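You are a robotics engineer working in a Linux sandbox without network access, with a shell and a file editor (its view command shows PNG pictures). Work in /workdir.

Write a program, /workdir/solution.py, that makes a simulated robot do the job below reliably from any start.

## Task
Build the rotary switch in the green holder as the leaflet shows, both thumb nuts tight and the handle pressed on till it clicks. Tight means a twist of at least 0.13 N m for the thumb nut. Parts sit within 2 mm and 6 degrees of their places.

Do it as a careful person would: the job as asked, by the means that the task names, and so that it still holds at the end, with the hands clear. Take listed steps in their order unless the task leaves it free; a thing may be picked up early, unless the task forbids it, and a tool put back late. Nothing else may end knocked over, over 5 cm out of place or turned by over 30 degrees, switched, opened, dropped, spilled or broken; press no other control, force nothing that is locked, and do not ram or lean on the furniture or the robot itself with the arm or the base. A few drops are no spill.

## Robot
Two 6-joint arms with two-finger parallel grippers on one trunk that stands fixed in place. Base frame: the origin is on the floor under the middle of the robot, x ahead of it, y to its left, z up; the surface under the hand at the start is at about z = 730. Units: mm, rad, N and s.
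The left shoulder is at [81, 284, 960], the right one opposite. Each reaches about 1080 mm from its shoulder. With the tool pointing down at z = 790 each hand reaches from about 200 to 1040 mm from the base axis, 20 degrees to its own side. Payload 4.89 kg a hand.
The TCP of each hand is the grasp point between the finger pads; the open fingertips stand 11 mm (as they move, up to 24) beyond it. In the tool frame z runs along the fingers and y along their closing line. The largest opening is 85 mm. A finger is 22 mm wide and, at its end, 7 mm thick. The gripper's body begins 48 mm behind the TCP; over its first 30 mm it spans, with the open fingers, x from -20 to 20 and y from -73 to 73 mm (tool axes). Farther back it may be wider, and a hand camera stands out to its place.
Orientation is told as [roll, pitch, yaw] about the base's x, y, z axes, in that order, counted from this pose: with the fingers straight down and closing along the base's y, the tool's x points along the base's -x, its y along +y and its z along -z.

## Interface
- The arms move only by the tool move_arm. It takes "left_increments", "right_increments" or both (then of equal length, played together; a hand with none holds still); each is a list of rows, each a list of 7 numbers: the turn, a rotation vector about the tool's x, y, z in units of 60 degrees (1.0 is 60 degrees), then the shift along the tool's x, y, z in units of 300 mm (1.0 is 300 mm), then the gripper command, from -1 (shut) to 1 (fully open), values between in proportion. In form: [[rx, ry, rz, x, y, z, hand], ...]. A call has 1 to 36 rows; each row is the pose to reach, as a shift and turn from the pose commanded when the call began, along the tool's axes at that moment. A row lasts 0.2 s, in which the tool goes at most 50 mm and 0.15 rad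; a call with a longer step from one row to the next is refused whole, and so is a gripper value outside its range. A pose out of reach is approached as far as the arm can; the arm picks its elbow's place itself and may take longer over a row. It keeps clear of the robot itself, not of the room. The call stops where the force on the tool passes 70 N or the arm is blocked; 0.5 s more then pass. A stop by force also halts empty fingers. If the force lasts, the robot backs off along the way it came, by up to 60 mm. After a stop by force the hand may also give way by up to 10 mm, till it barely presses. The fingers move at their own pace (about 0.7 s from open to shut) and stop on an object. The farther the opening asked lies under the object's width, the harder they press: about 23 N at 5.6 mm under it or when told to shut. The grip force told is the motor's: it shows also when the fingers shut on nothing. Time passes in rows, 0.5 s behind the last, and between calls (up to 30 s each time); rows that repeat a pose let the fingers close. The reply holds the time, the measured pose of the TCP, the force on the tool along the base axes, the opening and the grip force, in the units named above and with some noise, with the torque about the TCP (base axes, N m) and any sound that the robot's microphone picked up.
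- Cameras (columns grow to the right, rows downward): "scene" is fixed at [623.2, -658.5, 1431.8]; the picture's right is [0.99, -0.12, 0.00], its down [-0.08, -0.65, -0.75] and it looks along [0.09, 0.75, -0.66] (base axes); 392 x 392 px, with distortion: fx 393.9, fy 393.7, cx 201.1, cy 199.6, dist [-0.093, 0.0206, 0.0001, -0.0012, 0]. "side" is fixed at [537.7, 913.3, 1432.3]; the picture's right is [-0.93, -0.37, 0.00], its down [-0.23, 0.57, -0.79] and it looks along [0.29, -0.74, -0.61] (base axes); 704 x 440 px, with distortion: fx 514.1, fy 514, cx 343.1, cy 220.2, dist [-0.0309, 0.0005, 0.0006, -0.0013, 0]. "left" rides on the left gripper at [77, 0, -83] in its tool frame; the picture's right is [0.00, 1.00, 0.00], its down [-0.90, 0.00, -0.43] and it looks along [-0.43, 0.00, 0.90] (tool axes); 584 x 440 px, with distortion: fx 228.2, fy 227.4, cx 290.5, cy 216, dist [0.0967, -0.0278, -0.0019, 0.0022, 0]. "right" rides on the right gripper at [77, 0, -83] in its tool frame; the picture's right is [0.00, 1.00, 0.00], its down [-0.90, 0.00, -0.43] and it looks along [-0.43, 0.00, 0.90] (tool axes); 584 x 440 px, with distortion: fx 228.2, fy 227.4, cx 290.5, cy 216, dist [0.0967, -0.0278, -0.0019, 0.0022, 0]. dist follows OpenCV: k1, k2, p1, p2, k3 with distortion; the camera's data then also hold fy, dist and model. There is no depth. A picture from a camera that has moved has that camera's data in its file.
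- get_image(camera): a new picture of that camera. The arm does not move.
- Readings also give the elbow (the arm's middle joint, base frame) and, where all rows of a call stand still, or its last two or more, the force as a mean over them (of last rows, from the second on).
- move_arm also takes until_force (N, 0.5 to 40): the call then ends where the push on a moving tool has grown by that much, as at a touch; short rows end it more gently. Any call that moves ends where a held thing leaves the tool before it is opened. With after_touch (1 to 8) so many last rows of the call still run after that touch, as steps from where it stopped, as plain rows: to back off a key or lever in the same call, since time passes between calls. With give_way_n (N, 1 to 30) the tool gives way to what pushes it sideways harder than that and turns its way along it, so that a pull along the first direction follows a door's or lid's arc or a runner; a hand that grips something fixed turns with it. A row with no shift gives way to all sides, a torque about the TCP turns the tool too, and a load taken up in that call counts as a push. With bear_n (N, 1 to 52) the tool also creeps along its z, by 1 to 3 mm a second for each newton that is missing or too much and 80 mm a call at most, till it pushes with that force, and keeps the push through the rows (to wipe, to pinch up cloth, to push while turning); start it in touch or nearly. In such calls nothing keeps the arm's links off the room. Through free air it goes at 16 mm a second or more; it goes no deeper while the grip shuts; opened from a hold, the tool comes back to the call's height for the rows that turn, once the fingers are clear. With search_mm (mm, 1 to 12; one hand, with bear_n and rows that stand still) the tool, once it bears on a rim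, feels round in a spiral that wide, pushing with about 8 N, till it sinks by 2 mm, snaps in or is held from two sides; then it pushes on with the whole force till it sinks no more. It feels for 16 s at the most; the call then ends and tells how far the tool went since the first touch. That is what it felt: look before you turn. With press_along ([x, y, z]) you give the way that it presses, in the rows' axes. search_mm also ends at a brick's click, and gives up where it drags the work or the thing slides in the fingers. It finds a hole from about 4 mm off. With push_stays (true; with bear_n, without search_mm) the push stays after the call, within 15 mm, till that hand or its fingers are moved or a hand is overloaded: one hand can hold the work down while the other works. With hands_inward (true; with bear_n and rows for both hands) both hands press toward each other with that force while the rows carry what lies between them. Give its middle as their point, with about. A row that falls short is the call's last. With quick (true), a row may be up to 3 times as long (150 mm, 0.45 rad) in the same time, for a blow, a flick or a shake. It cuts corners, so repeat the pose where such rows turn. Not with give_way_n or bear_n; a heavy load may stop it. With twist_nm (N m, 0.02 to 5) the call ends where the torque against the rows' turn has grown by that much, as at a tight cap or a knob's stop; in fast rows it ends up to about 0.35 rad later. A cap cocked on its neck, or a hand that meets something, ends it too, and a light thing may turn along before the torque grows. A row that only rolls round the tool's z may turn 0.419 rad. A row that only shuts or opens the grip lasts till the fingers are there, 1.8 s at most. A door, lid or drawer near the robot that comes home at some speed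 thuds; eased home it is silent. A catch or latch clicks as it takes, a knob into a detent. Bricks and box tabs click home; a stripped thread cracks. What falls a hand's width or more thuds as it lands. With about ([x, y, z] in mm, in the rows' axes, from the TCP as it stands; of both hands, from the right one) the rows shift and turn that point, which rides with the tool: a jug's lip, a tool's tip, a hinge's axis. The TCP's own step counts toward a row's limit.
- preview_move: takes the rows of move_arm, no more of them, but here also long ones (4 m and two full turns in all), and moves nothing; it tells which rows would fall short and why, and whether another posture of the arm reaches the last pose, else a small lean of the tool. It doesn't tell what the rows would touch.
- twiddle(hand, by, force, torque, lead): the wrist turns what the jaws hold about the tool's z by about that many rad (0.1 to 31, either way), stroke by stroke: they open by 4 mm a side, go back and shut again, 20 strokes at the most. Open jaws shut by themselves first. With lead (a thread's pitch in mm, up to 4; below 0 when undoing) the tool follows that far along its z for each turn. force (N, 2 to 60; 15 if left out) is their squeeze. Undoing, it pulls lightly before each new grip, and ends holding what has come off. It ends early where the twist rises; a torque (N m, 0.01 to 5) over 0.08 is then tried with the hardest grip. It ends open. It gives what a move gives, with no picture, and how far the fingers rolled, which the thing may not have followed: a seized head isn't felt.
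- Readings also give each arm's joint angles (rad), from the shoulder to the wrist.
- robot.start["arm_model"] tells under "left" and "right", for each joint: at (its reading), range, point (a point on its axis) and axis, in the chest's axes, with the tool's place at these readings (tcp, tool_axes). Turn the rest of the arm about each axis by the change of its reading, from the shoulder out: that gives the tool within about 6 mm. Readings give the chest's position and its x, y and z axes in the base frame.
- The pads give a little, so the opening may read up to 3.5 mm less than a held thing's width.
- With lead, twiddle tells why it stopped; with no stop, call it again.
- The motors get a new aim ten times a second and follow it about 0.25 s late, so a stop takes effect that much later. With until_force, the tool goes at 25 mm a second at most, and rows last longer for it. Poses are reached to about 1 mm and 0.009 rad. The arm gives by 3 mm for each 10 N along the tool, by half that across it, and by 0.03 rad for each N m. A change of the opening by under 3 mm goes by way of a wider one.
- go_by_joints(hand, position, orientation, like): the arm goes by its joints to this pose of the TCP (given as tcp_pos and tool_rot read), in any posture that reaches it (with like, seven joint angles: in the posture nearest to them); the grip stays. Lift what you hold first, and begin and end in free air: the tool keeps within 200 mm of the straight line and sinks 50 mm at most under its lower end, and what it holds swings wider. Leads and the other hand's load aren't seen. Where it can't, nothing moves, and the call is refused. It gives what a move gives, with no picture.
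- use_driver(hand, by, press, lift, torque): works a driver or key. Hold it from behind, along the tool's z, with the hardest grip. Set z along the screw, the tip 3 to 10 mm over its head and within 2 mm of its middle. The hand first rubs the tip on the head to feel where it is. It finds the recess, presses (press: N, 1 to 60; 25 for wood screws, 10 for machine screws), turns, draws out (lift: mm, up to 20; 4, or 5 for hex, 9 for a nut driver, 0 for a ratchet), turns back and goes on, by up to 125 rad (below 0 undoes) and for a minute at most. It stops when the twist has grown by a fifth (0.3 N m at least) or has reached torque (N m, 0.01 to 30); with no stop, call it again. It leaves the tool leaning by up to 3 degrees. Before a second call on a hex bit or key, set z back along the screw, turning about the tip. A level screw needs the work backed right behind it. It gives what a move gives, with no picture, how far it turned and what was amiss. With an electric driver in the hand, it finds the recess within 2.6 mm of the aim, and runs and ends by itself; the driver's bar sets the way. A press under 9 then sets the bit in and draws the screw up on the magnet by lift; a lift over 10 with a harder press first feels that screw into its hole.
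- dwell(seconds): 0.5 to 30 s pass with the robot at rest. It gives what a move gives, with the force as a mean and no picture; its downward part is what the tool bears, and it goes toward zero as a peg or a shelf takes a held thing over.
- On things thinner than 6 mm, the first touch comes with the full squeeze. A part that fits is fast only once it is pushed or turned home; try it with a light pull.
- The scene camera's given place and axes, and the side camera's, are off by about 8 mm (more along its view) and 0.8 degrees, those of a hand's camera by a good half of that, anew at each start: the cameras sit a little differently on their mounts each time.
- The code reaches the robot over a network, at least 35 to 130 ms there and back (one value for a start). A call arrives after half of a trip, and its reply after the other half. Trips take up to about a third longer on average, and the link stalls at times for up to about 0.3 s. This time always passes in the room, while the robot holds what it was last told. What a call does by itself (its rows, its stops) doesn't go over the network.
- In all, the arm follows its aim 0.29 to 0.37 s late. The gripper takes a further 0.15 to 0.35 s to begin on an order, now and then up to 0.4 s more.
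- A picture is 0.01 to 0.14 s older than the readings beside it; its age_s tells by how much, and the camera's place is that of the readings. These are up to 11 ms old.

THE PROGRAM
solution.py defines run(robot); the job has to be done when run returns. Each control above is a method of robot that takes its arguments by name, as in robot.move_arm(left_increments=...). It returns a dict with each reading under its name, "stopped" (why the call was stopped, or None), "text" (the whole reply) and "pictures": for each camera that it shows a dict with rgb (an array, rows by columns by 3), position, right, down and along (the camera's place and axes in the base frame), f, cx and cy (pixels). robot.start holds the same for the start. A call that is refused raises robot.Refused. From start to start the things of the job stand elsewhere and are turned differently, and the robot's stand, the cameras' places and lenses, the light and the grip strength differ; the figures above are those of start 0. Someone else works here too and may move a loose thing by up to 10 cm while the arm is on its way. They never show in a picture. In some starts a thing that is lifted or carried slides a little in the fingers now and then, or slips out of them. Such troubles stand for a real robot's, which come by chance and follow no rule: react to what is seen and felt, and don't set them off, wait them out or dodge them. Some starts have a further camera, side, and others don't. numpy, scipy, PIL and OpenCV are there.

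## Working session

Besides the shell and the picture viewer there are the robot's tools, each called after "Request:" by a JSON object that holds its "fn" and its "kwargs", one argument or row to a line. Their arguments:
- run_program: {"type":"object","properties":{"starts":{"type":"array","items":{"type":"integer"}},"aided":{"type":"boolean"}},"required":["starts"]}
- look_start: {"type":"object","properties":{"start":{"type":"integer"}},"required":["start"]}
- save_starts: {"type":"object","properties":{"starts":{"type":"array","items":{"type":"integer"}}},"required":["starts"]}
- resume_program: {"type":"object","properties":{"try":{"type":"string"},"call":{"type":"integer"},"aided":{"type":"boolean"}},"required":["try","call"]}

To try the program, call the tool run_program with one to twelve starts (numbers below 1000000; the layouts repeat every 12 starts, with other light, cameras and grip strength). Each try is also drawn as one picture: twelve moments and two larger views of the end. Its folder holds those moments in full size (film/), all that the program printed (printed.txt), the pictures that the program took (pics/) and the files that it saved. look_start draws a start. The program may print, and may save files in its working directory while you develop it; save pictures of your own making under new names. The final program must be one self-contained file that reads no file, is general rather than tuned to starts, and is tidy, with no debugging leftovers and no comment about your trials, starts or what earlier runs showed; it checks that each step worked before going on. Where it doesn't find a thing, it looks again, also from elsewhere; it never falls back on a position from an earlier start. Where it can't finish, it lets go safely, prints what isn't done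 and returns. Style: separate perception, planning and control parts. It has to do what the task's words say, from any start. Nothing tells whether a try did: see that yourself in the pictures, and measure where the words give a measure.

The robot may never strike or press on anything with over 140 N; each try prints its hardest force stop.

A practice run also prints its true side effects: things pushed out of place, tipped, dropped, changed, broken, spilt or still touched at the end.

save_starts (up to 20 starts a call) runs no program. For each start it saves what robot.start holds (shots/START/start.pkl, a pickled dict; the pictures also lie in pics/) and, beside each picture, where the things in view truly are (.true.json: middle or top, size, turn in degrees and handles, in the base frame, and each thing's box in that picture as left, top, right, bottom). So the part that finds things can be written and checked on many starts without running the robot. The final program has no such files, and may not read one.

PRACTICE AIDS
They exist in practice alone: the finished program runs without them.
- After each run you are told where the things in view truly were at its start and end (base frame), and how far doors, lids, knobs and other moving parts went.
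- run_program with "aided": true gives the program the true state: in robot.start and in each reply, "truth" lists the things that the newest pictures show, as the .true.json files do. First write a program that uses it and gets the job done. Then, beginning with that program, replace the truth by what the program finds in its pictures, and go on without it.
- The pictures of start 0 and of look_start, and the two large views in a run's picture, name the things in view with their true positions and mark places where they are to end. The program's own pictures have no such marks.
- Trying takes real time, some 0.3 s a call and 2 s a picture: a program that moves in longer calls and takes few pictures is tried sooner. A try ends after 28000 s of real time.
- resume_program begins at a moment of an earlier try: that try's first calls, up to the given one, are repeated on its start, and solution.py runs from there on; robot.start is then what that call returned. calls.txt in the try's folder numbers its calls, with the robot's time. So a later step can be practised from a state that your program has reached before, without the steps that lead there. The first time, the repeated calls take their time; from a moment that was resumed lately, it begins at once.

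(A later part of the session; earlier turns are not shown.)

```bash
cd /workdir; cat src/f_planning.py
```

```text
# ======================================================================================
# Planning
# ======================================================================================

CLEAR_HEIGHT = TABLE + 115      # over everything that stands on the table
CARRYING_HEIGHT = TABLE + 30    # over the loose parts
PARKING = {'left': Pose((420, 470, 1050), FINGERS_DOWN), 'right': Pose((420, -470, 1050), FINGERS_DOWN)}
HALF_TURN = Pose(R=about_z(np.pi))
RELEASE = 6.0                   # how much wider than a fitted part the fingers open
NUT_SWEEP = 1.7                 # a longer stroke would bring a finger to the spindle


def line_of_poses(start, goal, yaws, shift, angle):
    """Poses from start (left out) to goal, at most shift and angle apart; yaws are both ends' yaws."""
    leans = [yaw_and_lean(p.R)[1] for p in (start, goal)]
    swing = np.hypot(yaws[1] - yaws[0], norm(leans[1] - leans[0])) * 1.05
    count = max(1, int(np.ceil(max(norm(goal.p - start.p) / shift, swing / angle))))
    return [Pose(start.p + (goal.p - start.p) * t,
                 tool_axes(yaws[0] + (yaws[1] - yaws[0]) * t, leans[0] + (leans[1] - leans[0]) * t))
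            for t in np.arange(1, count + 1) / count]


def clearance(tool, gap, points, load=None):
    """The least distance from the hand and its load (a Thing in the tool frame) to any of the points."""
    local = tool.local(points)
    local = local[(np.abs(local[:, 0]) < 130) & (np.abs(local[:, 1]) < 110) & (local[:, 2] < 130)]
    room = box_distance(load.pose.local(local), load.shape.box[None]) if load else 40.0
    local[:, 1] = np.abs(local[:, 1])
    return min(room, box_distance(local[local[:, 2] < 50], hand_boxes(gap)))


def lowest_point(tool, gap, load=None):
    corners = [(x, s * y, z) for box in hand_boxes(gap) for x, y, z in product(*box.T) for s in SIDES]
    if load:
        corners += list(load.pose.apply(list(product(*load.shape.box.T))))
    return tool.apply(corners)[:, 2].min()


def nearby(points, pose, distance=230):
    return points[norm((points - pose.p)[:, :2]) < distance]


def viewing_pose(kinematics, target, distance, obstacles, yaw, slant, floor):
    """A tool pose that shows the target at the given slant (x, y) from the camera's axis, or None.

    Of the poses that are in reach and clear, it is the one nearest to upright and to the given yaw and distance.
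    """
    direction = CAMERA_IN_TOOL.R @ unit(np.array([*slant, 1.0]))
    outward = unit((target - kinematics.shoulder)[:2])
    options = sorted(product(np.arange(0, 0.8, 0.1), np.radians(np.arange(-180, 180, 20)), (0, 25, 50, 80)),
                     key=lambda o: 4 * o[0] + abs(o[1]) / 2 + o[2] / 120)
    for lean, change, farther in options:
        axes = tool_axes(yaw + change, outward * lean)
        pose = Pose(target - axes @ (CAMERA_IN_TOOL.p + direction * (distance + farther)), axes)
        pose = pose.raised(max(0.0, floor - lowest_point(pose, FULL_GAP)))
        if (kinematics.reaches(pose) and kinematics.stretch(pose) < 0.98
                and clearance(pose, FULL_GAP, obstacles) > 22):
            return pose
    return None


def route(kinematics, start, goal, gap, obstacles, floor, load=None):
    """Poses from straight over start to straight over goal that clear all in between, or None.

    A load is carried no higher than it has to be. Where the straight way is shut, the hand draws back first.
    """
    ends = [(pose, clearance(pose, gap, obstacles, load)) for pose in (start, goal)]

    def safe_height(pose):
        margin = min(10.0, *(room + distance_between(pose, end) / 3 - 0.5 for end, room in ends))
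        rise = floor - lowest_point(pose, gap, load)
        near = nearby(obstacles, pose)
        heights = pose.p[2] + (rise if load else max(rise, 0.0)) + np.arange(0, 200, 10)
        return next((z for z in heights if clearance(pose.at_height(z), gap, near, load) >= max(margin, 0.5)), 2000)

    for back_first, back_last in ((0, 0), (60, 0), (0, 60), (70, 70), (140, 0), (0, 140), (150, 150)):
        corners = [start, start.shifted((-back_first, 0, 0)), goal.shifted((-back_last, 0, 0)), goal]
        poses = [start]
        for a, b in zip(corners, corners[1:]):
            poses += line_of_poses(a, b, [kinematics.unwound_yaw(a), kinematics.unwound_yaw(b)], 22.0, 0.13)
        heights = np.array([safe_height(pose) for pose in poses])
        heights[[0, -1]] = np.maximum(heights[[0, -1]], (start.p[2], goal.p[2]))
        heights = np.max([heights, np.r_[heights[1:], 0], np.r_[0, heights[:-1]]], 0)
        poses = [pose.at_height(z) for pose, z in zip(poses, heights)]
        if kinematics.reaches(*poses):
            return poses
    return None


@dataclass(eq=False)
class Hold:
    """The tool's pose in a part's frame, and the part's width between the fingers."""
    tool: Pose
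    width: float
    cost: float = 0.0


@dataclass
class Pick:
    """One way of taking a part."""
    side: str
    hold: Hold
    source: Pose        # the part, turned to the one of its like poses that the hold refers to
    opening: float
    cost: float


@dataclass
class Transfer:
    """A part, its pick and where it then goes: to its seat (final) or to a handier place on the table."""
    part: Thing
    pick: Pick
    target: Pose
    final: bool


def like_poses(shape, pose):
    """The poses in which a part looks the same."""
    count = 2 if shape.symmetry else 12
    return [pose @ Pose(R=about_z(2 * np.pi * k / count)) for k in range(count)]


def regular_holds(grips, pitches):
    return [Hold(grip.hold(pitch), grip.width, 2 * rank + 15 * abs(pitch))
            for (rank, grip), pitch in product(enumerate(grips), pitches)]


def free_holds(part, anyhow):
    """Yields holds for a part however it lies: at its anchor and along its own level axes, or anyhow."""
    shape, axes, skin = part.shape, part.pose.R, part.skin
    lines = axes.T if shape.symmetry else [axes[:, 2], unit(np.cross(axes[:, 2], UP + (1e-3, 0, 0)))]
    lines = [(line, 0) for line in lines if abs(line[2]) < 0.4]
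    if anyhow:
        lines += [(about_z(angle)[:, 0], 8) for angle in np.arange(0, np.pi, np.pi / 8)]
    anchor, floor, top = part.pose.apply(shape.anchor), skin[:, 2].min(), skin[:, 2].max()
    levels = [floor + 1.2, floor + 4, floor + 7] + [top - 20] * int(top - floor > 30)
    for (line, surcharge), sign, pitch in product(lines, SIDES, np.linspace(-0.8, 0.8, 9)):
        down = unit(line * line[2] - UP)
        frame = np.c_[np.cross(sign * line, down), sign * line, down]
        tool, extent = frame @ turn((0, pitch, 0)), (skin - anchor) @ frame[:, 0]
        offsets = np.arange(extent.min() - 6, extent.max() + 7, 4) if anyhow else range(-12, 13, 3)
        for offset, level in product(offsets, levels):
            tips = Pose(anchor + frame[:, 0] * offset, tool).at_height(level + 11 * abs(np.sin(pitch)))
            x, y, z = tips.local(skin).T
            depth = np.minimum(11 - np.abs(x), -z)
            between = y[depth > -1.5]
            if not len(between):
                continue
            width, centre = np.ptp(between), (between.min() + between.max()) / 2
            bite = min(depth[side * (y - centre) > width / 2 - 0.5].max() for side in SIDES)
            if bite > 2.8 and 5 < width < FULL_GAP - 7:
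                pose = part.pose.inverse() @ tips @ Pose((0, centre, -fingertip(width)))
                yield Hold(pose, width, surcharge + 2 * abs(pitch) + abs(offset) / 8 + max(6 - bite, 0)
                           + (level - floor) / 10)


def release_pose(shape, hold):
    """How a held part is best let go over the origin, and what that costs.

    The hand pitches so that the part comes as near upright as it can (the spindle: flat) and has least to fall.
    """
    in_hand, options = hold.tool.inverse(), []
    upright = np.clip(np.arctan2(in_hand.R[0, 2], -in_hand.R[2, 2]), -0.8, 0.8)
    for pitch in (upright, *np.arange(-4, 5) * 0.2):
        tool = Pose(R=FINGERS_DOWN @ turn((0, pitch, 0)))
        part = Thing(shape, tool @ in_hand)
        drop = max(part.footing[2] - lowest_point(tool, hold.width) + 0.5, 0.0)
        tilt = abs(part.pose.tilt - QUARTER) if shape is SPINDLE else part.pose.tilt
        pose = part.pose.shifted(UP * drop - part.footing)
        options.append((pose.spun(-pose.yaw if tilt < 0.1 else 0.0, np.zeros(3)), 12 * tilt + 0.6 * drop))
    return min(options, key=lambda option: option[1])


def reach_in(shape, hold):
    """How far the fingers reach past the nearest point of a part that they hold."""
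    return fingertip(hold.width) - hold.tool.local(shape.skin)[:, 2].min()


def hover_pose(shape, source, hold):
    """Where the hand waits and looks before it takes a part: drawn back along its fingers."""
    return source @ hold.tool @ Pose((0, 0, -reach_in(shape, hold) - 24))


def lift_height(shape):
    return 26.0 if shape is SPINDLE else 14.0


class TransferPlanner:
    """Chooses the arm and the hold for a part, and a stop on the table if no one hold does it all."""

    def __init__(self, kinematics, bench):
        self.kinematics, self.bench = kinematics, bench
        self.busy_side = None

    def plan(self, steps, busy_side):
        """The next transfer toward the first of the steps; None if none of its parts can be taken."""
        self.busy_side = busy_side
        return next(filter(None, self._transfers(steps)), None)

    def resting_place(self, side, shape, hold, near):
        """Where and how a held part can be let go, or None."""
        obstacles, release = self.bench.obstacles(), release_pose(shape, hold)[0]
        return next((place @ release for place in self._free_places(shape, near, obstacles)
                     if self._can_put_down(side, Thing(shape, place @ release), hold, obstacles)), None)

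    def _transfers(self, steps):
        """Yields transfers, or None for those that cannot be done, the most pressing first."""
        step, loose = steps[0], self.bench.loose
        seatings = self._regular_seatings(step)
        parts = [part for part in loose if part.shape is step.shape]
        for part in parts:
            if part.in_line_with(self.bench.seat(step)):
                yield self._push_on(part, seatings)
        if step.shape is SPINDLE:
            yield from (self._to_seat_as_it_lies(part, step) for part in parts if not part.is_upright)
        yield from (self._to_table(part) for part in loose if not part.is_upright)
        yield from (self._rescue(part, steps) for part in loose if part.is_upright)
        yield from (self._to_seat(part, seatings, self.bench.obstacles(part)) for part in parts if part.is_upright)
        yield from (self._to_table(part, seatings) for part in parts if part.is_upright)
        yield from (self._to_table(part, anyhow=True) for part in parts)
        for part in parts:
            yield from (self._to_table(other) for other in things_near(loose, part.middle, 25 + part.shape.radius)
                        if other is not part)

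    def _strain(self, side, *poses):
        """A cost for poses near the arm's limits; None if one is beyond them or near the other hand."""
        kinematics = self.kinematics[side]
        other = next(pose for name, pose in PARKING.items() if name != side)
        stretch = max(map(kinematics.stretch, poses))
        if stretch > 0.988 or not kinematics.reaches(*poses) or min(distance_between(p, other) for p in poses) < 270:
            return None
        return 100 * max(stretch - 0.96, 0) + 0.2 * max(abs(kinematics.roll(pose)) for pose in poses)

    def _seatings(self, step, holds):
        """For each side and hold with which the part can be fitted: the cost and the seat."""
        seat, seatings = self.bench.seat(step), {}
        obstacles = nearby(np.concatenate([self.bench.surroundings(), *(thing.skin for thing in self.bench.settled),
                                           *(part.skin for part in self.bench.loose if part.is_upright)]), seat)
        if step.shape is NUT:
            seat = seat @ Pose(R=about_z(NUT_SWEEP / 2))
        for hold, pose in product(holds, (seat, seat @ HALF_TURN)):
            tool = pose @ hold.tool
            way = [tool.raised(z) for z in np.linspace(0, step.waiting_height - step.seat.p[2] + 8, 8)]
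            if step.shape is NUT:
                way.append(tool @ Pose(R=about_z(NUT_SWEEP)))
            if tool.R[2, 2] > -np.cos(0.85) or any(clearance(at, hold.width + extra, obstacles) < 0.5
                                                   for at in way for extra in (0, RELEASE)):
                continue
            for side in self.kinematics:
                strain = self._strain(side, *way)
                if strain is not None and strain < seatings.get((side, hold), (np.inf,))[0]:
                    seatings[side, hold] = strain, pose
        return seatings

    def _regular_seatings(self, step):
        most = {NUT: 0, SPINDLE: 7}.get(step.shape, 2)
        return self._seatings(step, regular_holds(FITTING_GRIPS[step.shape], np.arange(-most, most + 1) / 10))

    def _picks(self, part, ways, obstacles, free=False):
        """Yields the picks that are in reach and clear; ways are pairs of a side and a hold.

        Free holds refer to the part just as it lies, and make do with less room.
        """
        obstacles, own = nearby(obstacles, part.pose, 330), part.skin
        least_room = 3.0 if part.is_upright and not free else 0.3
        for (side, hold), source in product(ways, [part.pose] if free else like_poses(part.shape, part.pose)):
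            tool, hover = source @ hold.tool, hover_pose(part.shape, source, hold)
            strain = self._strain(side, tool, hover, tool.raised(lift_height(part.shape) + 12))
            if strain is None or lowest_point(tool, hold.width) < TABLE + 1:
                continue
            way = [tool.shifted((hover.p - tool.p) * share) for share in (0.0, 0.3, 0.65, 1.0)]
            for extra in (22, 14, 8, 5):
                opening = min(hold.width + extra, FULL_GAP)
                room = min(clearance(pose, opening, obstacles) for pose in way)
                if room >= least_room + extra / 8 and clearance(tool, opening, own) >= 1.5:
                    cost = strain + hold.cost + (22 - extra) / 8 + max(10 - room, 0) / 3
                    yield Pick(side, hold, source, opening, cost + 0.7 * (side != self.busy_side))
                    break

    def _to_seat(self, part, seatings, obstacles, free=False):
        options = [(pick, *seatings[pick.side, pick.hold]) for pick in self._picks(part, seatings, obstacles, free)]
        if not options:
            return None
        pick, _, seat = min(options, key=lambda option: option[0].cost + option[1])
        return Transfer(part, pick, seat, True)

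    def _to_seat_as_it_lies(self, part, step):
        return self._to_seat(part, self._seatings(step, free_holds(part, False)), self.bench.obstacles(part), True)

    def _push_on(self, part, seatings):
        """A transfer that takes a part in line with its seat as if it had been brought there."""
        if not seatings:
            return None
        (side, hold), (_, seat) = min(seatings.items(), key=lambda item: item[0][1].cost + item[1][0])
        return Transfer(part, Pick(side, hold, Pose(part.pose.p, seat.R), hold.width + RELEASE, 0.0), seat, True)

    def _rescue(self, part, steps):
        """A transfer that takes a part away before the growing stack shuts it in; None if there is no need."""
        last = max((index for index, step in enumerate(steps) if step.shape is part.shape), default=0)
        if last == 0 or part.shape is SPINDLE or distance_between(part.pose, self.bench.holder.pose) > 160:
            return None
        stack = [Thing(step.shape, self.bench.seat(step)) for step in steps[:last]]
        later = np.concatenate([self.bench.surroundings(), *(thing.skin for thing in self.bench.settled + stack)])
        if any(self._shifting_picks(part, later)):
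            return None
        return self._to_table(part, self._regular_seatings(steps[last]), later)

    def _free_places(self, shape, near, obstacles):
        """Poses on the open table before the holder, the handiest first."""
        holder = self.bench.holder.pose
        taken = np.concatenate([obstacles, np.reshape(self.bench.specks, (-1, 3))])[:, :2]
        places = [holder.p + (x, y, 0) for x in range(-250, -60, 20) for y in range(-300, 301, 20)]
        room = [norm(taken - place[:2]).min() - shape.radius for place in places]
        costs = [norm(place - near.p) + norm(place - holder.p) - 6 * min(free, 55) for place, free in zip(places, room)]
        return [Pose.upright(*places[index], holder.yaw + k * np.pi / 4) for index in np.argsort(costs)
                if room[index] > 20 for k in (0, 4, 2, 6, 1, 3, 5, 7)]

    def _can_put_down(self, side, part, hold, obstacles):
        tool, load = part.pose @ hold.tool, Thing(part.shape, hold.tool.inverse())
        strain = self._strain(side, tool, tool.raised(50), tool.shifted(-tool.R[:, 2] * 45))
        return (strain is not None and strain < 2
                and clearance(tool, min(hold.width + 14, FULL_GAP), obstacles, load) > 6)

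    def _shifting_picks(self, part, obstacles, anyhow=False):
        """Yields picks for moving a part on the table, the best first."""
        if part.pose.tilt < 0.35 and part.shape is not SPINDLE and not anyhow:
            holds = regular_holds(shifting_grips(part.shape), np.arange(-5, 6) * 0.16)
            yield from self._picks(part, [(side, hold) for hold in sorted(holds, key=lambda hold: hold.cost)
                                          for side in self.kinematics], obstacles)
        if anyhow or not part.is_upright:
            holds = [Hold(hold.tool, hold.width, hold.cost + release_pose(part.shape, hold)[1])
                     for hold in free_holds(part, anyhow)]
            yield from self._picks(part, [(side, hold) for hold in sorted(holds, key=lambda hold: hold.cost)
                                          for side in self.kinematics], obstacles, True)

    def _to_table(self, part, seatings=None, later=(), anyhow=False):
        """A transfer to the open table; with seatings, to where the part can go on among the later obstacles."""
        if part.shape is SPINDLE and part.is_upright:
            return None
        obstacles = self.bench.obstacles(part)
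        later = np.concatenate([obstacles, np.reshape(later, (-1, 3))])
        picks = sorted(islice(self._shifting_picks(part, obstacles, anyhow), 24), key=lambda pick: pick.cost)[:6]
        releases = [release_pose(part.shape, pick.hold)[0] for pick in picks]
        stops = ((pick, place @ release) for place in self._free_places(part.shape, part.pose, obstacles)
                 for pick, release in zip(picks, releases)
                 if self._can_put_down(pick.side, Thing(part.shape, place @ release), pick.hold, obstacles))
        return next((Transfer(part, pick, place, False) for pick, place in islice(stops, 60)
                     if seatings is None or self._to_seat(Thing(part.shape, place), seatings, later)), None)
```

```bash
cd /workdir; cat src/g_control.py src/e_bench.py
```

```text
# ======================================================================================
# Control
# ======================================================================================

class Trouble(Exception):
    """Something did not go as planned. If a part was lost by it, dropped is that part where it was last held."""

    def __init__(self, message, dropped=None):
        super().__init__(message)
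        self.dropped = dropped


class Arm:
    """One arm with its gripper and camera. Goals are poses of the TCP in the base frame."""

    ROW_SHIFT = 40.0
    ROW_TURN = 0.14
    ROWS_PER_CALL = 30
    TURN_PER_CALL = 2.6

    def __init__(self, robot, side):
        self.robot, self.side = robot, side
        self.readings = dict(robot.start)
        self.kinematics = Kinematics(robot.start['arm_model'][side], np.array(robot.start['chest position']))
        self.mount = CameraMount(side)
        self.aim = self.pose            # the pose last commanded
        self.opening = FULL_GAP         # the opening to command
        self.load = None                # the Thing in the fingers, in the tool frame
        self.load_width = 0.0
        self.clicked = False            # whether something has latched since the last grasp

    def _reading(self, name):
        return np.array(self.readings[f'{self.side}_{name}'], float)

    @property
    def pose(self):
        return Pose(self._reading('tcp_pos'),
                    Rotation.from_euler('xyz', self._reading('tool_rot')).as_matrix() @ FINGERS_DOWN)

    @property
    def gap(self):
        return float(self._reading('finger_gap'))

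    @property
    def force(self):
        return self._reading('wrist_force')

    @property
    def hold(self):
        return Hold(self.load.pose.inverse(), self.load_width)

    @property
    def fingertips(self):
        return self.pose.apply([(0, side * (self.gap / 2 + 5), fingertip(self.gap)) for side in SIDES])

    @property
    def span(self):
        """The gap that the fingers have or are about to have."""
        return self.load_width if self.load else self.opening

    def _send(self, poses, **options):
        """One call of move_arm through the given poses. Returns why it was stopped, or None."""
        grip = float(np.clip(2 * self.opening / FULL_GAP - 1, -1, 1))
        steps = [self.aim.inverse() @ pose for pose in poses]
        rows = [[*map(float, turn_vector(s.R) / (np.pi / 3)), *map(float, s.p / 300), grip] for s in steps]
        try:
            reply = self.robot.move_arm(**{f'{self.side}_increments': rows}, **options)
        except self.robot.Refused as refusal:
            raise Trouble(f'a move was refused: {refusal}') from refusal
        self.readings.update(reply)
        self.aim = self.pose if reply['stopped'] or 'bear_n' in options else poses[-1]
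        self.clicked |= bool(re.search('heard:.*(snap|click)', reply['text']))
        if self.load and (self.gap < self.load_width - 4 or 'left the tool' in (reply['stopped'] or '')):
            lost, self.load = Thing(self.load.shape, self.pose @ self.load.pose), None
            raise Trouble(f'the {lost.shape.name} left the fingers', lost)
        return reply['stopped']

    def _line(self, start, goal, row_shift):
        """Poses from start to goal, a row apart."""
        yaws = [self.kinematics.unwound_yaw(p) for p in (start, goal)]
        return line_of_poses(start, goal, yaws, row_shift, self.ROW_TURN)

    def move(self, *goals, rest=2, row_shift=ROW_SHIFT, **options):
        """Goes through the goals in straight lines. Returns why it was stopped, or None."""
        miss = self.aim.inverse() @ self.pose
        if norm(miss.p) > 7 or norm(turn_vector(miss.R)) > 0.03:
            self.aim = self.pose
        poses = []
        for goal in goals:
            poses += self._line(poses[-1] if poses else self.aim, goal, row_shift)
        while poses:
            turns = [norm(turn_vector(self.aim.R.T @ p.R)) for p in poses[:self.ROWS_PER_CALL]]
            count = next((i for i, angle in enumerate(turns) if angle > self.TURN_PER_CALL), len(turns))
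            batch, poses = poses[:count], poses[count:]
            stopped = self._send(batch + ([] if poses else batch[-1:] * rest), **options)
            if stopped:
                return stopped
        return None

    def go(self, *goals, **options):
        """Like move, for ways that should be free."""
        stopped = self.move(*goals, **options)
        if stopped or norm(self.pose.p - goals[-1].p) > 12:
            raise Trouble(f'the {self.side} hand did not get through ({stopped or "it fell short"})')

    def shift(self, by):
        """A slow, straight move out of a tight place."""
        self.go(self.aim.shifted(by), row_shift=14.0)

    def draw_up(self, by):
        """Lifts something off what guides it, first easing any sideways push so as not to take that along."""
        for _ in range(4):
            if norm(self.force[:2]) > 2:
                self._send([self.aim.shifted(self.force * (0.12, 0.12, 0))] * 2)
        self.go(self.aim.raised(by), row_shift=6.0)

    def feel(self, by, force):
        """Moves until it meets the force. Returns whether it did."""
        return bool(self.move(self.aim.shifted(by), until_force=force))

    def settle(self, goal, tolerance=0.35, point=(0.0, 0.0, 0.0)):
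        """Repeats small corrections until a point of the tool frame is where the goal puts it."""
        for attempt in range(8):
            error = goal.apply(point) - self.pose.apply(point)
            if norm(error) > 12 or norm(self.force) > 15:
                raise Trouble(f'the {self.side} hand cannot settle on its place')
            if norm(error[:2]) < tolerance + 0.06 * attempt and abs(error[2]) < 1.2:
                return
            self._send([Pose(self.aim.p + error * (1.0 if norm(error) > 2 else 0.6), goal.R)])

    def search_downward(self, width, force):
        """Feels round in a spiral for the way down."""
        down = [float(v) for v in self.aim.R.T @ -UP]
        self._send([self.aim] * 3, bear_n=force, search_mm=width, press_along=down)

    def roll_to(self, goal, opening, row_turn=0.4, **options):
        """Sets the fingers, then rolls round the tool's axis. Returns why it was stopped, or None."""
        self.opening = opening
        angle = (self.aim.inverse() @ goal).yaw
        angles = np.linspace(-angle, 0, int(np.ceil(abs(angle) / row_turn)) + 1)
        return self._send([goal @ Pose(R=about_z(a)) for a in angles], **options)

    def set_gap(self, gap):
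        """Opens or shuts the fingers and waits for them. Returns the gap that they reach."""
        self.opening = gap
        self._send([self.aim])
        return self.gap

    def grasp(self, shape, place, width):
        """Shuts the fingers on a part that is expected at this place in the tool frame."""
        if not max(width - 3.5, 3.0) < self.set_gap(0) < width + 2:
            raise Trouble(f'the fingers shut to {self.gap} mm on the {shape.name}')
        self.load, self.load_width, self.clicked = Thing(shape, place), width, False

    def let_go(self, gap):
        self.load = None
        self.set_gap(min(gap, FULL_GAP))

    def look(self):
        picture = self.robot.get_image(camera=self.side)['pictures'][self.side]
        return View(picture, self.mount, self.gap)


class Team:
    """Both arms: one works while the other stays parked."""

    def __init__(self, robot):
        self.arms = {side: Arm(robot, side) for side in PARKING}
        self.arm = self.arms['left']
        self.bench = None

    @property
    def obstacles(self):
        return self.bench.obstacles() if self.bench else np.zeros((0, 3))

    def work_at(self, bench):
        self.bench = bench
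        for arm in self.arms.values():
            arm.kinematics.keep_out = bench.holder.pose.p + bench.NEIGHBOURS

    def use(self, side):
        if side != self.arm.side:
            self.park()
            self.arm = self.arms[side]
        return self.arm

    def park(self):
        self.arm.opening = FULL_GAP
        self.travel(PARKING[self.arm.side])

    def travel(self, goal):
        """Takes the working hand to the goal, over and round all that is known."""
        arm, obstacles = self.arm, self.obstacles
        for floor in (CARRYING_HEIGHT,) if arm.load else (CLEAR_HEIGHT, CARRYING_HEIGHT + 7):
            poses = route(arm.kinematics, arm.aim, goal, arm.span, obstacles, floor, arm.load)
            if poses:
                return arm.go(poses[0], *poses, poses[-1], goal, rest=3)
        raise Trouble(f'the {arm.side} hand has no clear way')

    def view(self, target, distance, yaw=0.0, slant=(0.0, -0.35), floor=CLEAR_HEIGHT):
        """A picture of the target by the working hand, or None if that cannot get there."""
        pose = viewing_pose(self.arm.kinematics, target, distance, self.obstacles, yaw, slant, floor)
        if pose is None:
            return None
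        self.arm.opening = FULL_GAP
        self.travel(pose)
        return self.arm.look()

    def view_again(self, earlier):
        """A new picture from where an earlier one was taken."""
        self.use(earlier.mount.side).opening = FULL_GAP
        self.travel(earlier.tool)
        view = self.arm.look()
        view.earlier = earlier
        return view

    def turn_to(self, place):
        """Changes hands if the place lies well on the other one's side. Returns the arm's heading toward it."""
        if abs(place[1]) > 130:
            self.use('left' if place[1] > 0 else 'right')
        return self.arm.kinematics.heading(Pose(place, FINGERS_DOWN))


def overlap(a, b):
    """Whether two things could not both be where they were seen."""
    return bool(distance_between(a.pose, b.pose) < a.shape.radius + b.shape.radius + 2
                and (a.covers(b.skin, 1.0).any() or b.covers(a.skin, 1.0).any()))


class Bench:
    """What is known about the things on the table."""

    SIDE_LIMITS = (-580.0, 525.0)       # counted from the holder, the hands stay between these
    KIT_LIMITS = (-520.0, 430.0)        # the neighbouring workplaces' small things begin here
    NEIGHBOURS = np.array([[(-42, -1200, 0), (72, -590, 160)], [(48, -1200, 160), (68, -590, 330)],
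                           [(150, 525, 0), (310, 950, 260)]])       # and these boxes hold their tall ones

    def __init__(self, holder, leaflet):
        self.holder, self.leaflet = holder, leaflet
        self.stand = None
        self.loose = []
        self.fitted = []
        self.specks = []                # places of small things, known or not
        self.gone = []                  # parts as they lay when they were struck off the list
        self.misses = []                # things that the hand did not find where they were seen
        self.bumps = []                 # where the fingertips were when they met something unknown

    @property
    def settled(self):
        """The things that stay where they are."""
        return [thing for thing in (self.holder, self.stand, *self.fitted) if thing]

    @property
    def things(self):
        return [self.leaflet, *self.settled, *self.loose]

    def seat(self, step):
        return self.holder.pose @ step.seat

    def missing(self, shapes):
        """Those of the shapes of which fewer lie loose than are asked for."""
        return {shape for shape in shapes if sum(part.shape is shape for part in self.loose) < shapes.count(shape)}

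    def take_stock(self, looks, size, shapes):
        """Lists the missing parts that stand as they were laid out.

        Looks are pairs of a view and the middle of a square to search in it.
        """
        if not self.stand:
            self.stand = find_fixture(looks, STAND, size, self.things)
            self.loose += [Thing(SPINDLE, self.stand.pose @ SPINDLE_IN_STAND)] if self.stand else []
        views, known, sightings = [view for view, _ in looks], self.things, []
        for view, middle in looks:
            things, places = find_parts(view, self.missing(shapes) - {SPINDLE}, middle, size, known)
            sightings += filter(self.may_be_ours, things)
            self.specks += places
        checked = without_repeats(cross_check(views, thing, known) for thing in without_repeats(sightings))
        for thing in sorted(checked, key=self.credit, reverse=True):
            if (thing.shape in self.missing(shapes) and self.credit(thing) > 0.2
                    and not any(overlap(thing, other) for other in self.settled + self.loose)):
                self.loose.append(thing)

    def renew_stock(self, looks, size, shapes):
        """Lists the standing parts afresh, in case one was mistaken for another. Those that do not show are kept."""
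        before = self.loose
        self.loose = [part for part in before if part.shape is SPINDLE or not part.is_upright]
        self.take_stock(looks, size, shapes)
        for part in before:
            if part.shape in self.missing(shapes) and not any(overlap(part, other) for other in self.loose):
                self.loose.append(part)

    def may_be_ours(self, thing):
        side = thing.pose.p[1] - self.holder.pose.p[1]
        return thing.shape.is_plate or self.KIT_LIMITS[0] < side < self.KIT_LIMITS[1]

    def times_missed(self, thing):
        return sum(miss.shape is thing.shape and norm(miss.middle - thing.middle) < 5 for miss in self.misses)

    def credit(self, thing):
        """The thing's score, less something for each time that the hand has missed it there."""
        return thing.score - 0.12 * self.times_missed(thing)

    def novelty(self, thing, table_views, switch_views):
        """By how much views that were taken again bear a sighting out better than they did at first.

        The table's first views are older than the switch, so that on it only the switch's own count.
        """
        if lies_inside(thing, self.things):
            return 0.0
        cover = things_near(self.things, thing.middle, 60)
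        (table, table_before), (switch, switch_before) = (now_and_then(views, thing, cover)
                                                          for views in (table_views, switch_views))
        if any(part.covers(thing.middle, 2.0) for part in self.fitted):
            return switch - switch_before
        if any(part.shape is thing.shape and norm(part.middle - thing.middle) < 12 for part in self.gone):
            return table
        return min(table - table_before, switch - switch_before if switch > 0.35 else 1.0)

    def remove(self, part):
        self.loose.remove(part)
        self.gone.append(part)
        self.specks = [place for place in self.specks if not part.covers(place, 8.0)]

    def surroundings(self):
        """Points on the leaflet, on the cheeks that prop it, and on the bounds toward the neighbours."""
        board = self.leaflet.skin
        rim = board[np.abs(self.leaflet.pose.local(board)[:, 1]) > 209][::8]
        cheeks = np.concatenate([rim - UP * drop for drop in range(12, 260, 12)])
        bounds = [(x, y, z) for x in range(-100, 400, 20) for y in self.SIDE_LIMITS for z in range(40, 340, 20)]
        return np.concatenate([board, cheeks[cheeks[:, 2] > TABLE], self.holder.pose.p + bounds])

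    def obstacles(self, without=None):
        """Points on everything that the hand has to keep clear of."""
        things = [thing for thing in self.settled + self.loose if thing is not without]
        return np.concatenate([self.surroundings(), *self.bumps, *(thing.skin for thing in things)])
```

```bash
cd /workdir; cat src/h_job.py
```

```text
# ======================================================================================
# The job
# ======================================================================================

class Scout:
    """Takes the hands to where they can see, and keeps the bench's record up to date."""

    OVERVIEWS = ((600, 60), (700, 200), (520, -40))                 # x and y toward the hand's own side
    CALIBRATION_VIEWS = ((-2.6, (0, -0.35), 200), (-1.57, (0.5, -0.4), 230), (-0.6, (-0.5, -0.15), 230),
                         (0.4, (0, -0.05), 205), (1.57, (-0.5, -0.45), 230), (2.6, (0.45, -0.15), 230))
    TILES = tuple((x, y, 0) for y in (-340, -115, 110, 335) for x in (-220, -30, 160))      # from the holder
    TILE_SIZE = 380
    SURE = 0.42             # a sighting of more merit than this ends a search

    def __init__(self, team, to_do):
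        self.team, self.to_do = team, to_do
        self.surveys = 0
        self.first_looks = []       # at the table: pairs of a view and the middle of its tile
        self.switch_view = None     # of the switch as far as it is built

    @property
    def bench(self):
        return self.team.bench

    @property
    def shapes(self):
        """Those of the parts that have still to be fitted."""
        return [step.shape for step in self.to_do]

    def get_bearings(self):
        """Finds the holder and the leaflet, learns how the hand cameras sit, and finds the parts."""
        self.team.use('right')
        holders = []
        for side in ('left', 'right'):
            self.team.use(side)
            overview = self._overview()
            holders.append(self._calibrate())
            self.bench.holder.pose = mean_pose(holders)
            self.bench.leaflet = find_leaflet([overview], self.bench.holder.pose)
            self.first_looks += self._tile_views(np.zeros(3), 0.0)
        looks = self.first_looks
        self.bench.take_stock(looks, self.TILE_SIZE, self.shapes)
        while self.bench.missing(self.shapes) and self.surveys < 2:
            looks = looks + self._survey()
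            self.bench.take_stock(looks, self.TILE_SIZE, self.shapes)
        if not self.bench.stand:
            raise Trouble('the stand with the spindle is not in sight')

    def _overview(self):
        arm = self.team.arm
        for x, y in self.OVERVIEWS:
            self.team.travel(Pose((x, y if arm.side == 'left' else -y, 1080), tool_axes(0.0, (0.45, 0.0))))
            view = arm.look()
            if self.bench:
                return view
            holder = find_fixture([(view, np.array([750, arm.aim.p[1], TABLE]))], HOLDER, 620)
            if holder:
                self.team.work_at(Bench(holder, find_leaflet([view], holder.pose)))
                return view
        raise Trouble('the green holder is not in sight')

    def _calibrate(self):
        """Learns the working hand's camera mount from the holder. Returns the holder's pose."""
        arm, holder = self.team.arm, self.bench.holder.pose
        heading = arm.kinematics.heading(Pose(holder.p, FINGERS_DOWN))
        for offset in (0.0, 0.3):
            views, tools = [], []
            for yaw, slant, distance in self.CALIBRATION_VIEWS:
                view = self.team.view(holder.p + UP * HOLDER.height, distance, heading + yaw + offset, slant)
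                if view:
                    views.append(view)
                    tools.append(arm.pose)
            if len(views) >= 4:
                arm.mount.correction = Pose()
                arm.mount.match_readings(views, tools)
                pose, scores = calibrate(views, HOLDER, holder)
                if np.median(scores) > 0.45:
                    return pose
        raise Trouble(f'the {arm.side} camera does not show the holder well enough')

    def _tile_views(self, offset, yaw):
        middles = [self.bench.holder.pose.p + tile + offset for tile in self.TILES]
        looks = [(self.team.view(middle, 240, yaw), middle) for middle in middles
                 if (middle[1] > 0) == (self.team.arm.side == 'left')]
        return [look for look in looks if look[0]]

    def _survey(self):
        """Looks over the whole table, from other places each time."""
        self.surveys += 1
        looks = []
        for side in sorted(PARKING, key=lambda name: name != self.team.arm.side):
            self.team.use(side)
            looks += self._tile_views(about_z(2.0 * self.surveys) @ (50, 0, 0), 1.2 * (-1) ** self.surveys)
        return looks

    def _look_again(self, looks):
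        looks = sorted(looks, key=lambda look: look[0].mount.side != self.team.arm.side)
        return [(self.team.view_again(view), middle) for view, middle in looks]

    def look_at(self, part):
        """An upright part as the hand sees it from where it hovers; None if it is no longer there."""
        view, bench = self.team.arm.look(), self.bench
        if part.shape is SPINDLE:
            stand = refine([view], STAND, part.pose @ SPINDLE_IN_STAND.inverse(), cover=[part])
            return Thing(SPINDLE, stand.pose @ SPINDLE_IN_STAND) if stand.score > 0.3 else part
        return identify(view, part, [other.shape for other in bench.loose], bench.settled)

    def examine(self, thing):
        """Looks at a supposed part from close by and from all sides. Returns the ways in which it may lie."""
        bench, known, heading = self.bench, self.bench.things, self.team.turn_to(thing.middle)
        bench.loose.append(thing)
        try:
            views = [self.team.view(thing.middle, 150 + thing.shape.size.max(), heading + yaw, (0.0, 0.2),
                                    CARRYING_HEIGHT + 7) for yaw in (-2.3, -0.8, 0.8, 2.3)]
        finally:
            bench.loose.remove(thing)
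        views = list(filter(None, views))
        if not views:
            return [thing]
        in_berths = self._in_berths(views, thing.shape, known)
        return fit_again(views, thing, known) + [part for part in in_berths if norm(part.middle - thing.middle) < 25]

    def _in_berths(self, views, shape, known):
        """How the part would lie if it had dropped toward its seat or, for the spindle, back into its stand."""
        parts, step = [], self.to_do[0]
        if shape is step.shape:
            seat = self.bench.holder.pose @ step.end
            parts.append(find_in_place(views, shape, seat, TABLE + step.entry - seat.p[2], known))
        if shape is SPINDLE:
            berth = self.bench.stand.pose @ SPINDLE_IN_STAND
            part = find_in_place(views, shape, berth, 0, known)
            parts.append(Thing(shape, berth, part.score) if part.in_line_with(berth) else part)
        return parts

    def _find_newcomer(self, lost, tiles):
        """The best sighting of the lost part among what is new on the tiles and the switch, and its merit."""
        bench = self.bench
        on_switch = self._look_again([(self.switch_view, bench.holder.pose.p)] if self.switch_view else [])
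        on_table = self._look_again(tiles)
        table_views, switch_views = ([view for view, _ in looks] for looks in (on_table, on_switch))

        def merit(thing):
            novelty = bench.novelty(thing, table_views, switch_views)
            return (bench.credit(thing) + novelty) / 2 if novelty > 0.12 and bench.may_be_ours(thing) else 0.0

        sightings = [*find_fallen(on_table + on_switch, lost, self.TILE_SIZE, bench.things),
                     *self._in_berths(table_views + switch_views, lost.shape, bench.things)]
        sightings = sorted((thing for thing in sightings if merit(thing) > 0.2),
                           key=lambda thing: min(norm(thing.middle - lost.middle), 200) / 2000 - merit(thing))
        best = (None, 0.0)
        for thing in sightings[:3]:
            best = max([best, *((seen, merit(seen)) for seen in self.examine(thing) if seen.score > 0.3)],
                       key=lambda rated: rated[1])
            if best[1] > self.SURE:
                break
        return best

    def search(self, lost):
        """Looks for a part round where it was last, then everywhere. Lists it and returns True if it is found."""
        tiles = sorted(self.first_looks, key=lambda look: norm((look[1] - lost.middle)[:2]))
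        for count, enough in ((4, 0.34), (len(tiles), 0.26)):
            part, merit = self._find_newcomer(lost, tiles[:count])
            if merit > enough:
                self.bench.loose.insert(0, part)
                return True
        self.bench.renew_stock(self._survey() + self._survey(), self.TILE_SIZE, self.shapes)
        if lost.shape in self.bench.missing(self.shapes):
            print(f'No {lost.shape.name} in sight.')
            return False
        return True

    def follow(self, thing):
        """Finds out where and how a part has come to rest that was let go in this pose."""
        known, dropped = self.bench.things, Thing(thing.shape, thing.pose.raised(TABLE - thing.footing[2]))
        seen = best_of(part for part in self.examine(dropped) if not lies_inside(part, known))
        if seen and seen.score > 0.42:
            self.bench.loose.insert(0, seen)
        else:
            self.search(thing)

    def confirm(self, part):
        """Whether a part is in its seat. The hand begins over the switch with its fingers open."""
        view = self.team.arm.look()
        if not seated_pose([view], part, self.bench.settled).is_seen_in(part.pose):
            seen = best_of(self.examine(part))
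            if not (seen and seen.is_seen_in(part.pose)):
                return False
        self.switch_view = view
        return True


class Builder:
    """Does the leaflet's steps, one after the other."""

    ROUNDS_PER_STEP = 20    # a search in vain counts for five
    SEATED = 1.8            # a part that stops this little over its seat is in it
    FAIRLY_SEATED = 3.2     # up to here it may have slid in the fingers: any rim would hold it higher
    LIGHT_GRIP = 13.5       # on a nut this opening slips long before the thread can come to harm
    STROKE_GAP = 24.0
    NUT_TWIST = 0.2

    def __init__(self, robot):
        self.team = Team(robot)
        self.to_do = leaflet_steps()
        self.scout = Scout(self.team, self.to_do)
        self.planner = None
        self.unlisted = None        # the part at hand where it was last, while the bench has no place for it
        self.rounds_left = 0

    @property
    def arm(self):
        return self.team.arm

    @property
    def bench(self):
        return self.team.bench

    @property
    def step(self):
        return self.to_do[0]

    def build(self):
        self.scout.get_bearings()
        self.planner = TransferPlanner({side: arm.kinematics for side, arm in self.team.arms.items()}, self.bench)
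        while self.to_do:
            self._do_step()
            self.to_do.pop(0)

    def _do_step(self):
        troubled, self.rounds_left = False, self.ROUNDS_PER_STEP
        while self.rounds_left > 0:
            self.rounds_left -= 1
            try:
                if troubled:
                    self._recover()
                troubled = False
                if self._advance():
                    return
            except Trouble as trouble:
                print(f'{self.step.name}: {trouble}')
                troubled, self.unlisted = True, trouble.dropped or self.unlisted
        raise Trouble(f'the {self.step.name} could not be fitted')

    def _advance(self):
        """Moves one part, or looks for one. Returns whether the step is done."""
        transfer = self.planner.plan(self.to_do, self.arm.side)
        if not transfer:
            self._renew_record()
            return False
        if not self._take(transfer.part, transfer.pick):
            return False
        if not transfer.final:
            self.arm.shift(UP * lift_height(transfer.part.shape))
            self._put_down(transfer.target, transfer.part.is_upright)
            return False
        self._fit(transfer.target if transfer.part.in_line_with(transfer.target) else self._bring(transfer.target))
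        return True

    def _renew_record(self):
        """Looks for the step's part anew, when none can be taken."""
        part = next((part for part in self.bench.loose if part.shape is self.step.shape), None)
        if part:
            self.bench.remove(part)
        self.bench.bumps.clear()
        self._search(part or Thing(self.step.shape, self.bench.seat(self.step)))

    def _search(self, part):
        self.unlisted = part
        if not self.scout.search(part):
            self.rounds_left -= 4
        self.unlisted = None

    def _take(self, part, pick):
        """Grasps the part. Returns False, with the record put right, if it is not where it was."""
        arm, shape, hold, source = self.team.use(pick.side), part.shape, pick.hold, pick.source
        arm.opening = pick.opening
        self.team.travel(hover_pose(shape, source, hold))
        seen = self.scout.look_at(Thing(shape, source)) if part.is_upright else Thing(shape, source)
        self.bench.remove(part)
        if not seen and not self.bench.times_missed(part):
            self.bench.misses.append(part)
            self._search(part)
            return False
        seen = seen or Thing(shape, source)
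        if seen.shape is not shape or not close_to(seen.pose, source, 3.0, 0.12):
            self.bench.loose.insert(0, seen)
            return False
        self.unlisted, tool = seen, seen.pose @ hold.tool
        self.bench.misses.append(part)
        arm.settle(hover_pose(shape, seen.pose, hold), 1.0)
        if arm.feel(tool.p - arm.pose.p, 6):
            if norm(arm.pose.p - tool.p) > 3:
                self.bench.bumps.append(arm.fingertips)
                raise Trouble(f'the fingers met something beside the {shape.name}')
            arm.settle(tool.at_height(max(tool.p[2], arm.pose.p[2] + 0.5)), 0.5)
        else:
            arm.settle(tool, 0.5)
        arm.grasp(shape, hold.tool.inverse().shifted(arm.pose.local(tool.p) * (1, 0, 1)), hold.width)
        self.bench.misses.pop()
        self.bench.bumps.clear()
        return True

    def _put_down(self, place, sure):
        """Sets the held part on the table. Unless its hold is sure, it is looked at afterwards."""
        arm = self.arm
        part, hold, margin = Thing(arm.load.shape, place), arm.hold, 16 if sure else 26
        tool = place @ hold.tool
        self.team.travel(tool.raised(margin))
        if not arm.feel(UP * -(margin + 12), 4):
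            raise Trouble(f'the {part.shape.name} does not reach the table')
        sure, self.unlisted = sure and abs(arm.pose.p[2] - tool.p[2]) < 4, part
        arm.let_go(hold.width + 14)
        arm.shift(-arm.aim.R[:, 2] * (reach_in(part.shape, hold) + 16))
        if sure:
            self.bench.loose.insert(0, part)
        else:
            self.scout.follow(part)
        self.unlisted = None

    def _bring(self, seat):
        """Carries the held part to just over its way in. Returns the seat as it is seen from there."""
        arm, step = self.arm, self.step
        arm.shift(UP * lift_height(step.shape))
        self.team.travel(seat.at_height(TABLE + step.waiting_height) @ arm.hold.tool)
        if step.shape is BRIDGE:
            seat = bridge_seat(arm.look(), seat, self.bench.settled, arm.load)
        self._line_up(seat)
        return seat

    def _line_up(self, seat):
        arm = self.arm
        over_entry = seat.at_height(TABLE + self.step.entry + 2) @ arm.hold.tool
        arm.settle(over_entry.at_height(arm.pose.p[2]), 1.2)
        if arm.feel(UP * (over_entry.p[2] - arm.pose.p[2]), 6):
            if arm.pose.p[2] > over_entry.p[2] + 4:
                raise Trouble(f'the {self.step.name} met something over its place')
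            over_entry = over_entry.at_height(arm.pose.p[2] + 1.5)
        arm.settle(over_entry, point=arm.load.pose.p)

    def _fit(self, seat):
        arm, step = self.arm, self.step
        part = self.unlisted = Thing(step.shape, seat.at_height(TABLE + step.end.p[2]))
        if not self._sink(seat, 3):
            self._draw_out(step.entry + 5)
            self._line_up(seat)
            if not self._sink(seat, 4.5):
                raise Trouble(f'the {step.name} does not go into its seat')
        if step.shape is NUT:
            self._screw_down(seat)
        elif step.shape is HANDLE:
            self._press_home(seat)
        arm.let_go(arm.load_width + RELEASE)
        self._rise_over_switch()
        arm.set_gap(FULL_GAP)
        if not self.scout.confirm(part):
            raise Trouble(f'the {step.name} is not in its seat')
        self.bench.fitted.append(part)
        self.unlisted = None

    def _height_over(self, seat):
        return (self.arm.pose @ self.arm.load.pose).p[2] - seat.p[2]

    def _sink(self, seat, width):
        """Lowers the held part, feeling for the way wherever it stands on a rim. Returns whether it is down."""
        arm, shape = self.arm, self.step.shape
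        for _ in range(3):
            arm.feel(UP * -(max(self._height_over(seat), 0) + 3), 6)
            height = self._height_over(seat)
            if height < self.SEATED or shape is HANDLE and (arm.clicked or height < 5.5):
                return True
            arm.search_downward(width, 8)
            if self._height_over(seat) > height - 1.5:
                break
        return self._height_over(seat) < (8 if shape is SPINDLE else self.FAIRLY_SEATED)

    def _draw_out(self, height):
        """Lifts the held part until its underside is this high over the table."""
        rise = TABLE + height - (self.arm.pose @ self.arm.load.pose).p[2]
        if rise > 0:
            self.arm.draw_up(rise)

    def _rise_over_switch(self):
        self.arm.shift(UP * max(TABLE + SPINDLE_TOP + 22 - lowest_point(self.arm.aim, self.arm.opening), 10))

    def _screw_down(self, seat):
        """Turns the held nut down in strokes, lightly at first, until it resists with more than is asked."""
        arm = self.arm
        run = THREAD_START + min(self._height_over(seat), 0) - PLATE_TOP
        start, width = arm.aim.raised(-0.5), arm.load_width
        arm.load = None
        if distance_between(start, seat) > 1.5:
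            start = Pose((*seat.p[:2], start.p[2]), start.R)
            arm.set_gap(self.STROKE_GAP)
            arm.settle(start)
            arm.set_gap(0)
        end, stops = start @ Pose(R=about_z(NUT_SWEEP)), 0
        light_strokes = int(run / NUT_PITCH * 2 * np.pi / NUT_SWEEP)
        for stroke in range(light_strokes + 16):
            if 0 < stroke < light_strokes:
                arm.roll_to(end, self.LIGHT_GRIP)
            else:
                arm.set_gap(0)
                stops = stops + 1 if arm.roll_to(end, 0, 0.08 if stops else 0.2, twist_nm=self.NUT_TWIST) else 0
            if arm.gap < width - 2.5:
                raise Trouble('the nut is no longer between the fingers')
            if stops == 2:
                return
            arm.roll_to(start, self.STROKE_GAP)
        raise Trouble('the nut does not come tight')

    def _press_home(self, seat):
        """Presses the handle on until it has clicked or, if it was on already, stays at its depth."""
        arm = self.arm
        home = seat @ arm.hold.tool
        arm.load = None
        for force in (8, 16, 24):
            arm.feel(UP * (min(home.p[2] - arm.pose.p[2], 0) - force / 2), force)
            if arm.clicked:
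                return
        if arm.pose.p[2] > home.p[2] + self.SEATED:
            raise Trouble('the handle does not click')

    def _recover(self):
        """Gets the working hand free and empty, and the record right again."""
        arm = self.arm
        at_switch = distance_between(arm.pose, self.bench.holder.pose) < 55
        if arm.load:
            self._draw_out(self.step.waiting_height if at_switch else 14)
            spot = self.planner.resting_place(arm.side, arm.load.shape, arm.hold, arm.pose)
            if not spot:
                raise Trouble(f'there is no room for the {arm.load.shape.name}')
            return self._put_down(spot, False)
        arm.let_go(max(arm.gap + RELEASE, arm.opening))
        if at_switch:
            self._rise_over_switch()
        else:
            arm.shift(-arm.aim.R[:, 2] * 30)
        if self.unlisted:
            self._search(self.unlisted)

    def _let_go_here(self):
        """The last resort: sets what the hand holds on whatever is under it."""
        if self.arm.load:
            self.arm.feel(UP * (TABLE - self.arm.pose.p[2]), 4)
            self.arm.let_go(self.arm.load_width + RELEASE)
            self._rise_over_switch()

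    def finish(self):
        """Leaves both hands empty and clear of the work."""
        self.unlisted = None
        for action in [self._recover, self._let_go_here] * bool(self.planner and self.to_do) + [self.team.park]:
            try:
                action()
            except Exception as error:
                print(f'While finishing: {error}')


def run(robot):
    builder = Builder(robot)
    try:
        builder.build()
    except Exception as error:
        print(f'Giving up: {error}. Not done: {", ".join(step.name for step in builder.to_do)}.')
    builder.finish()
```

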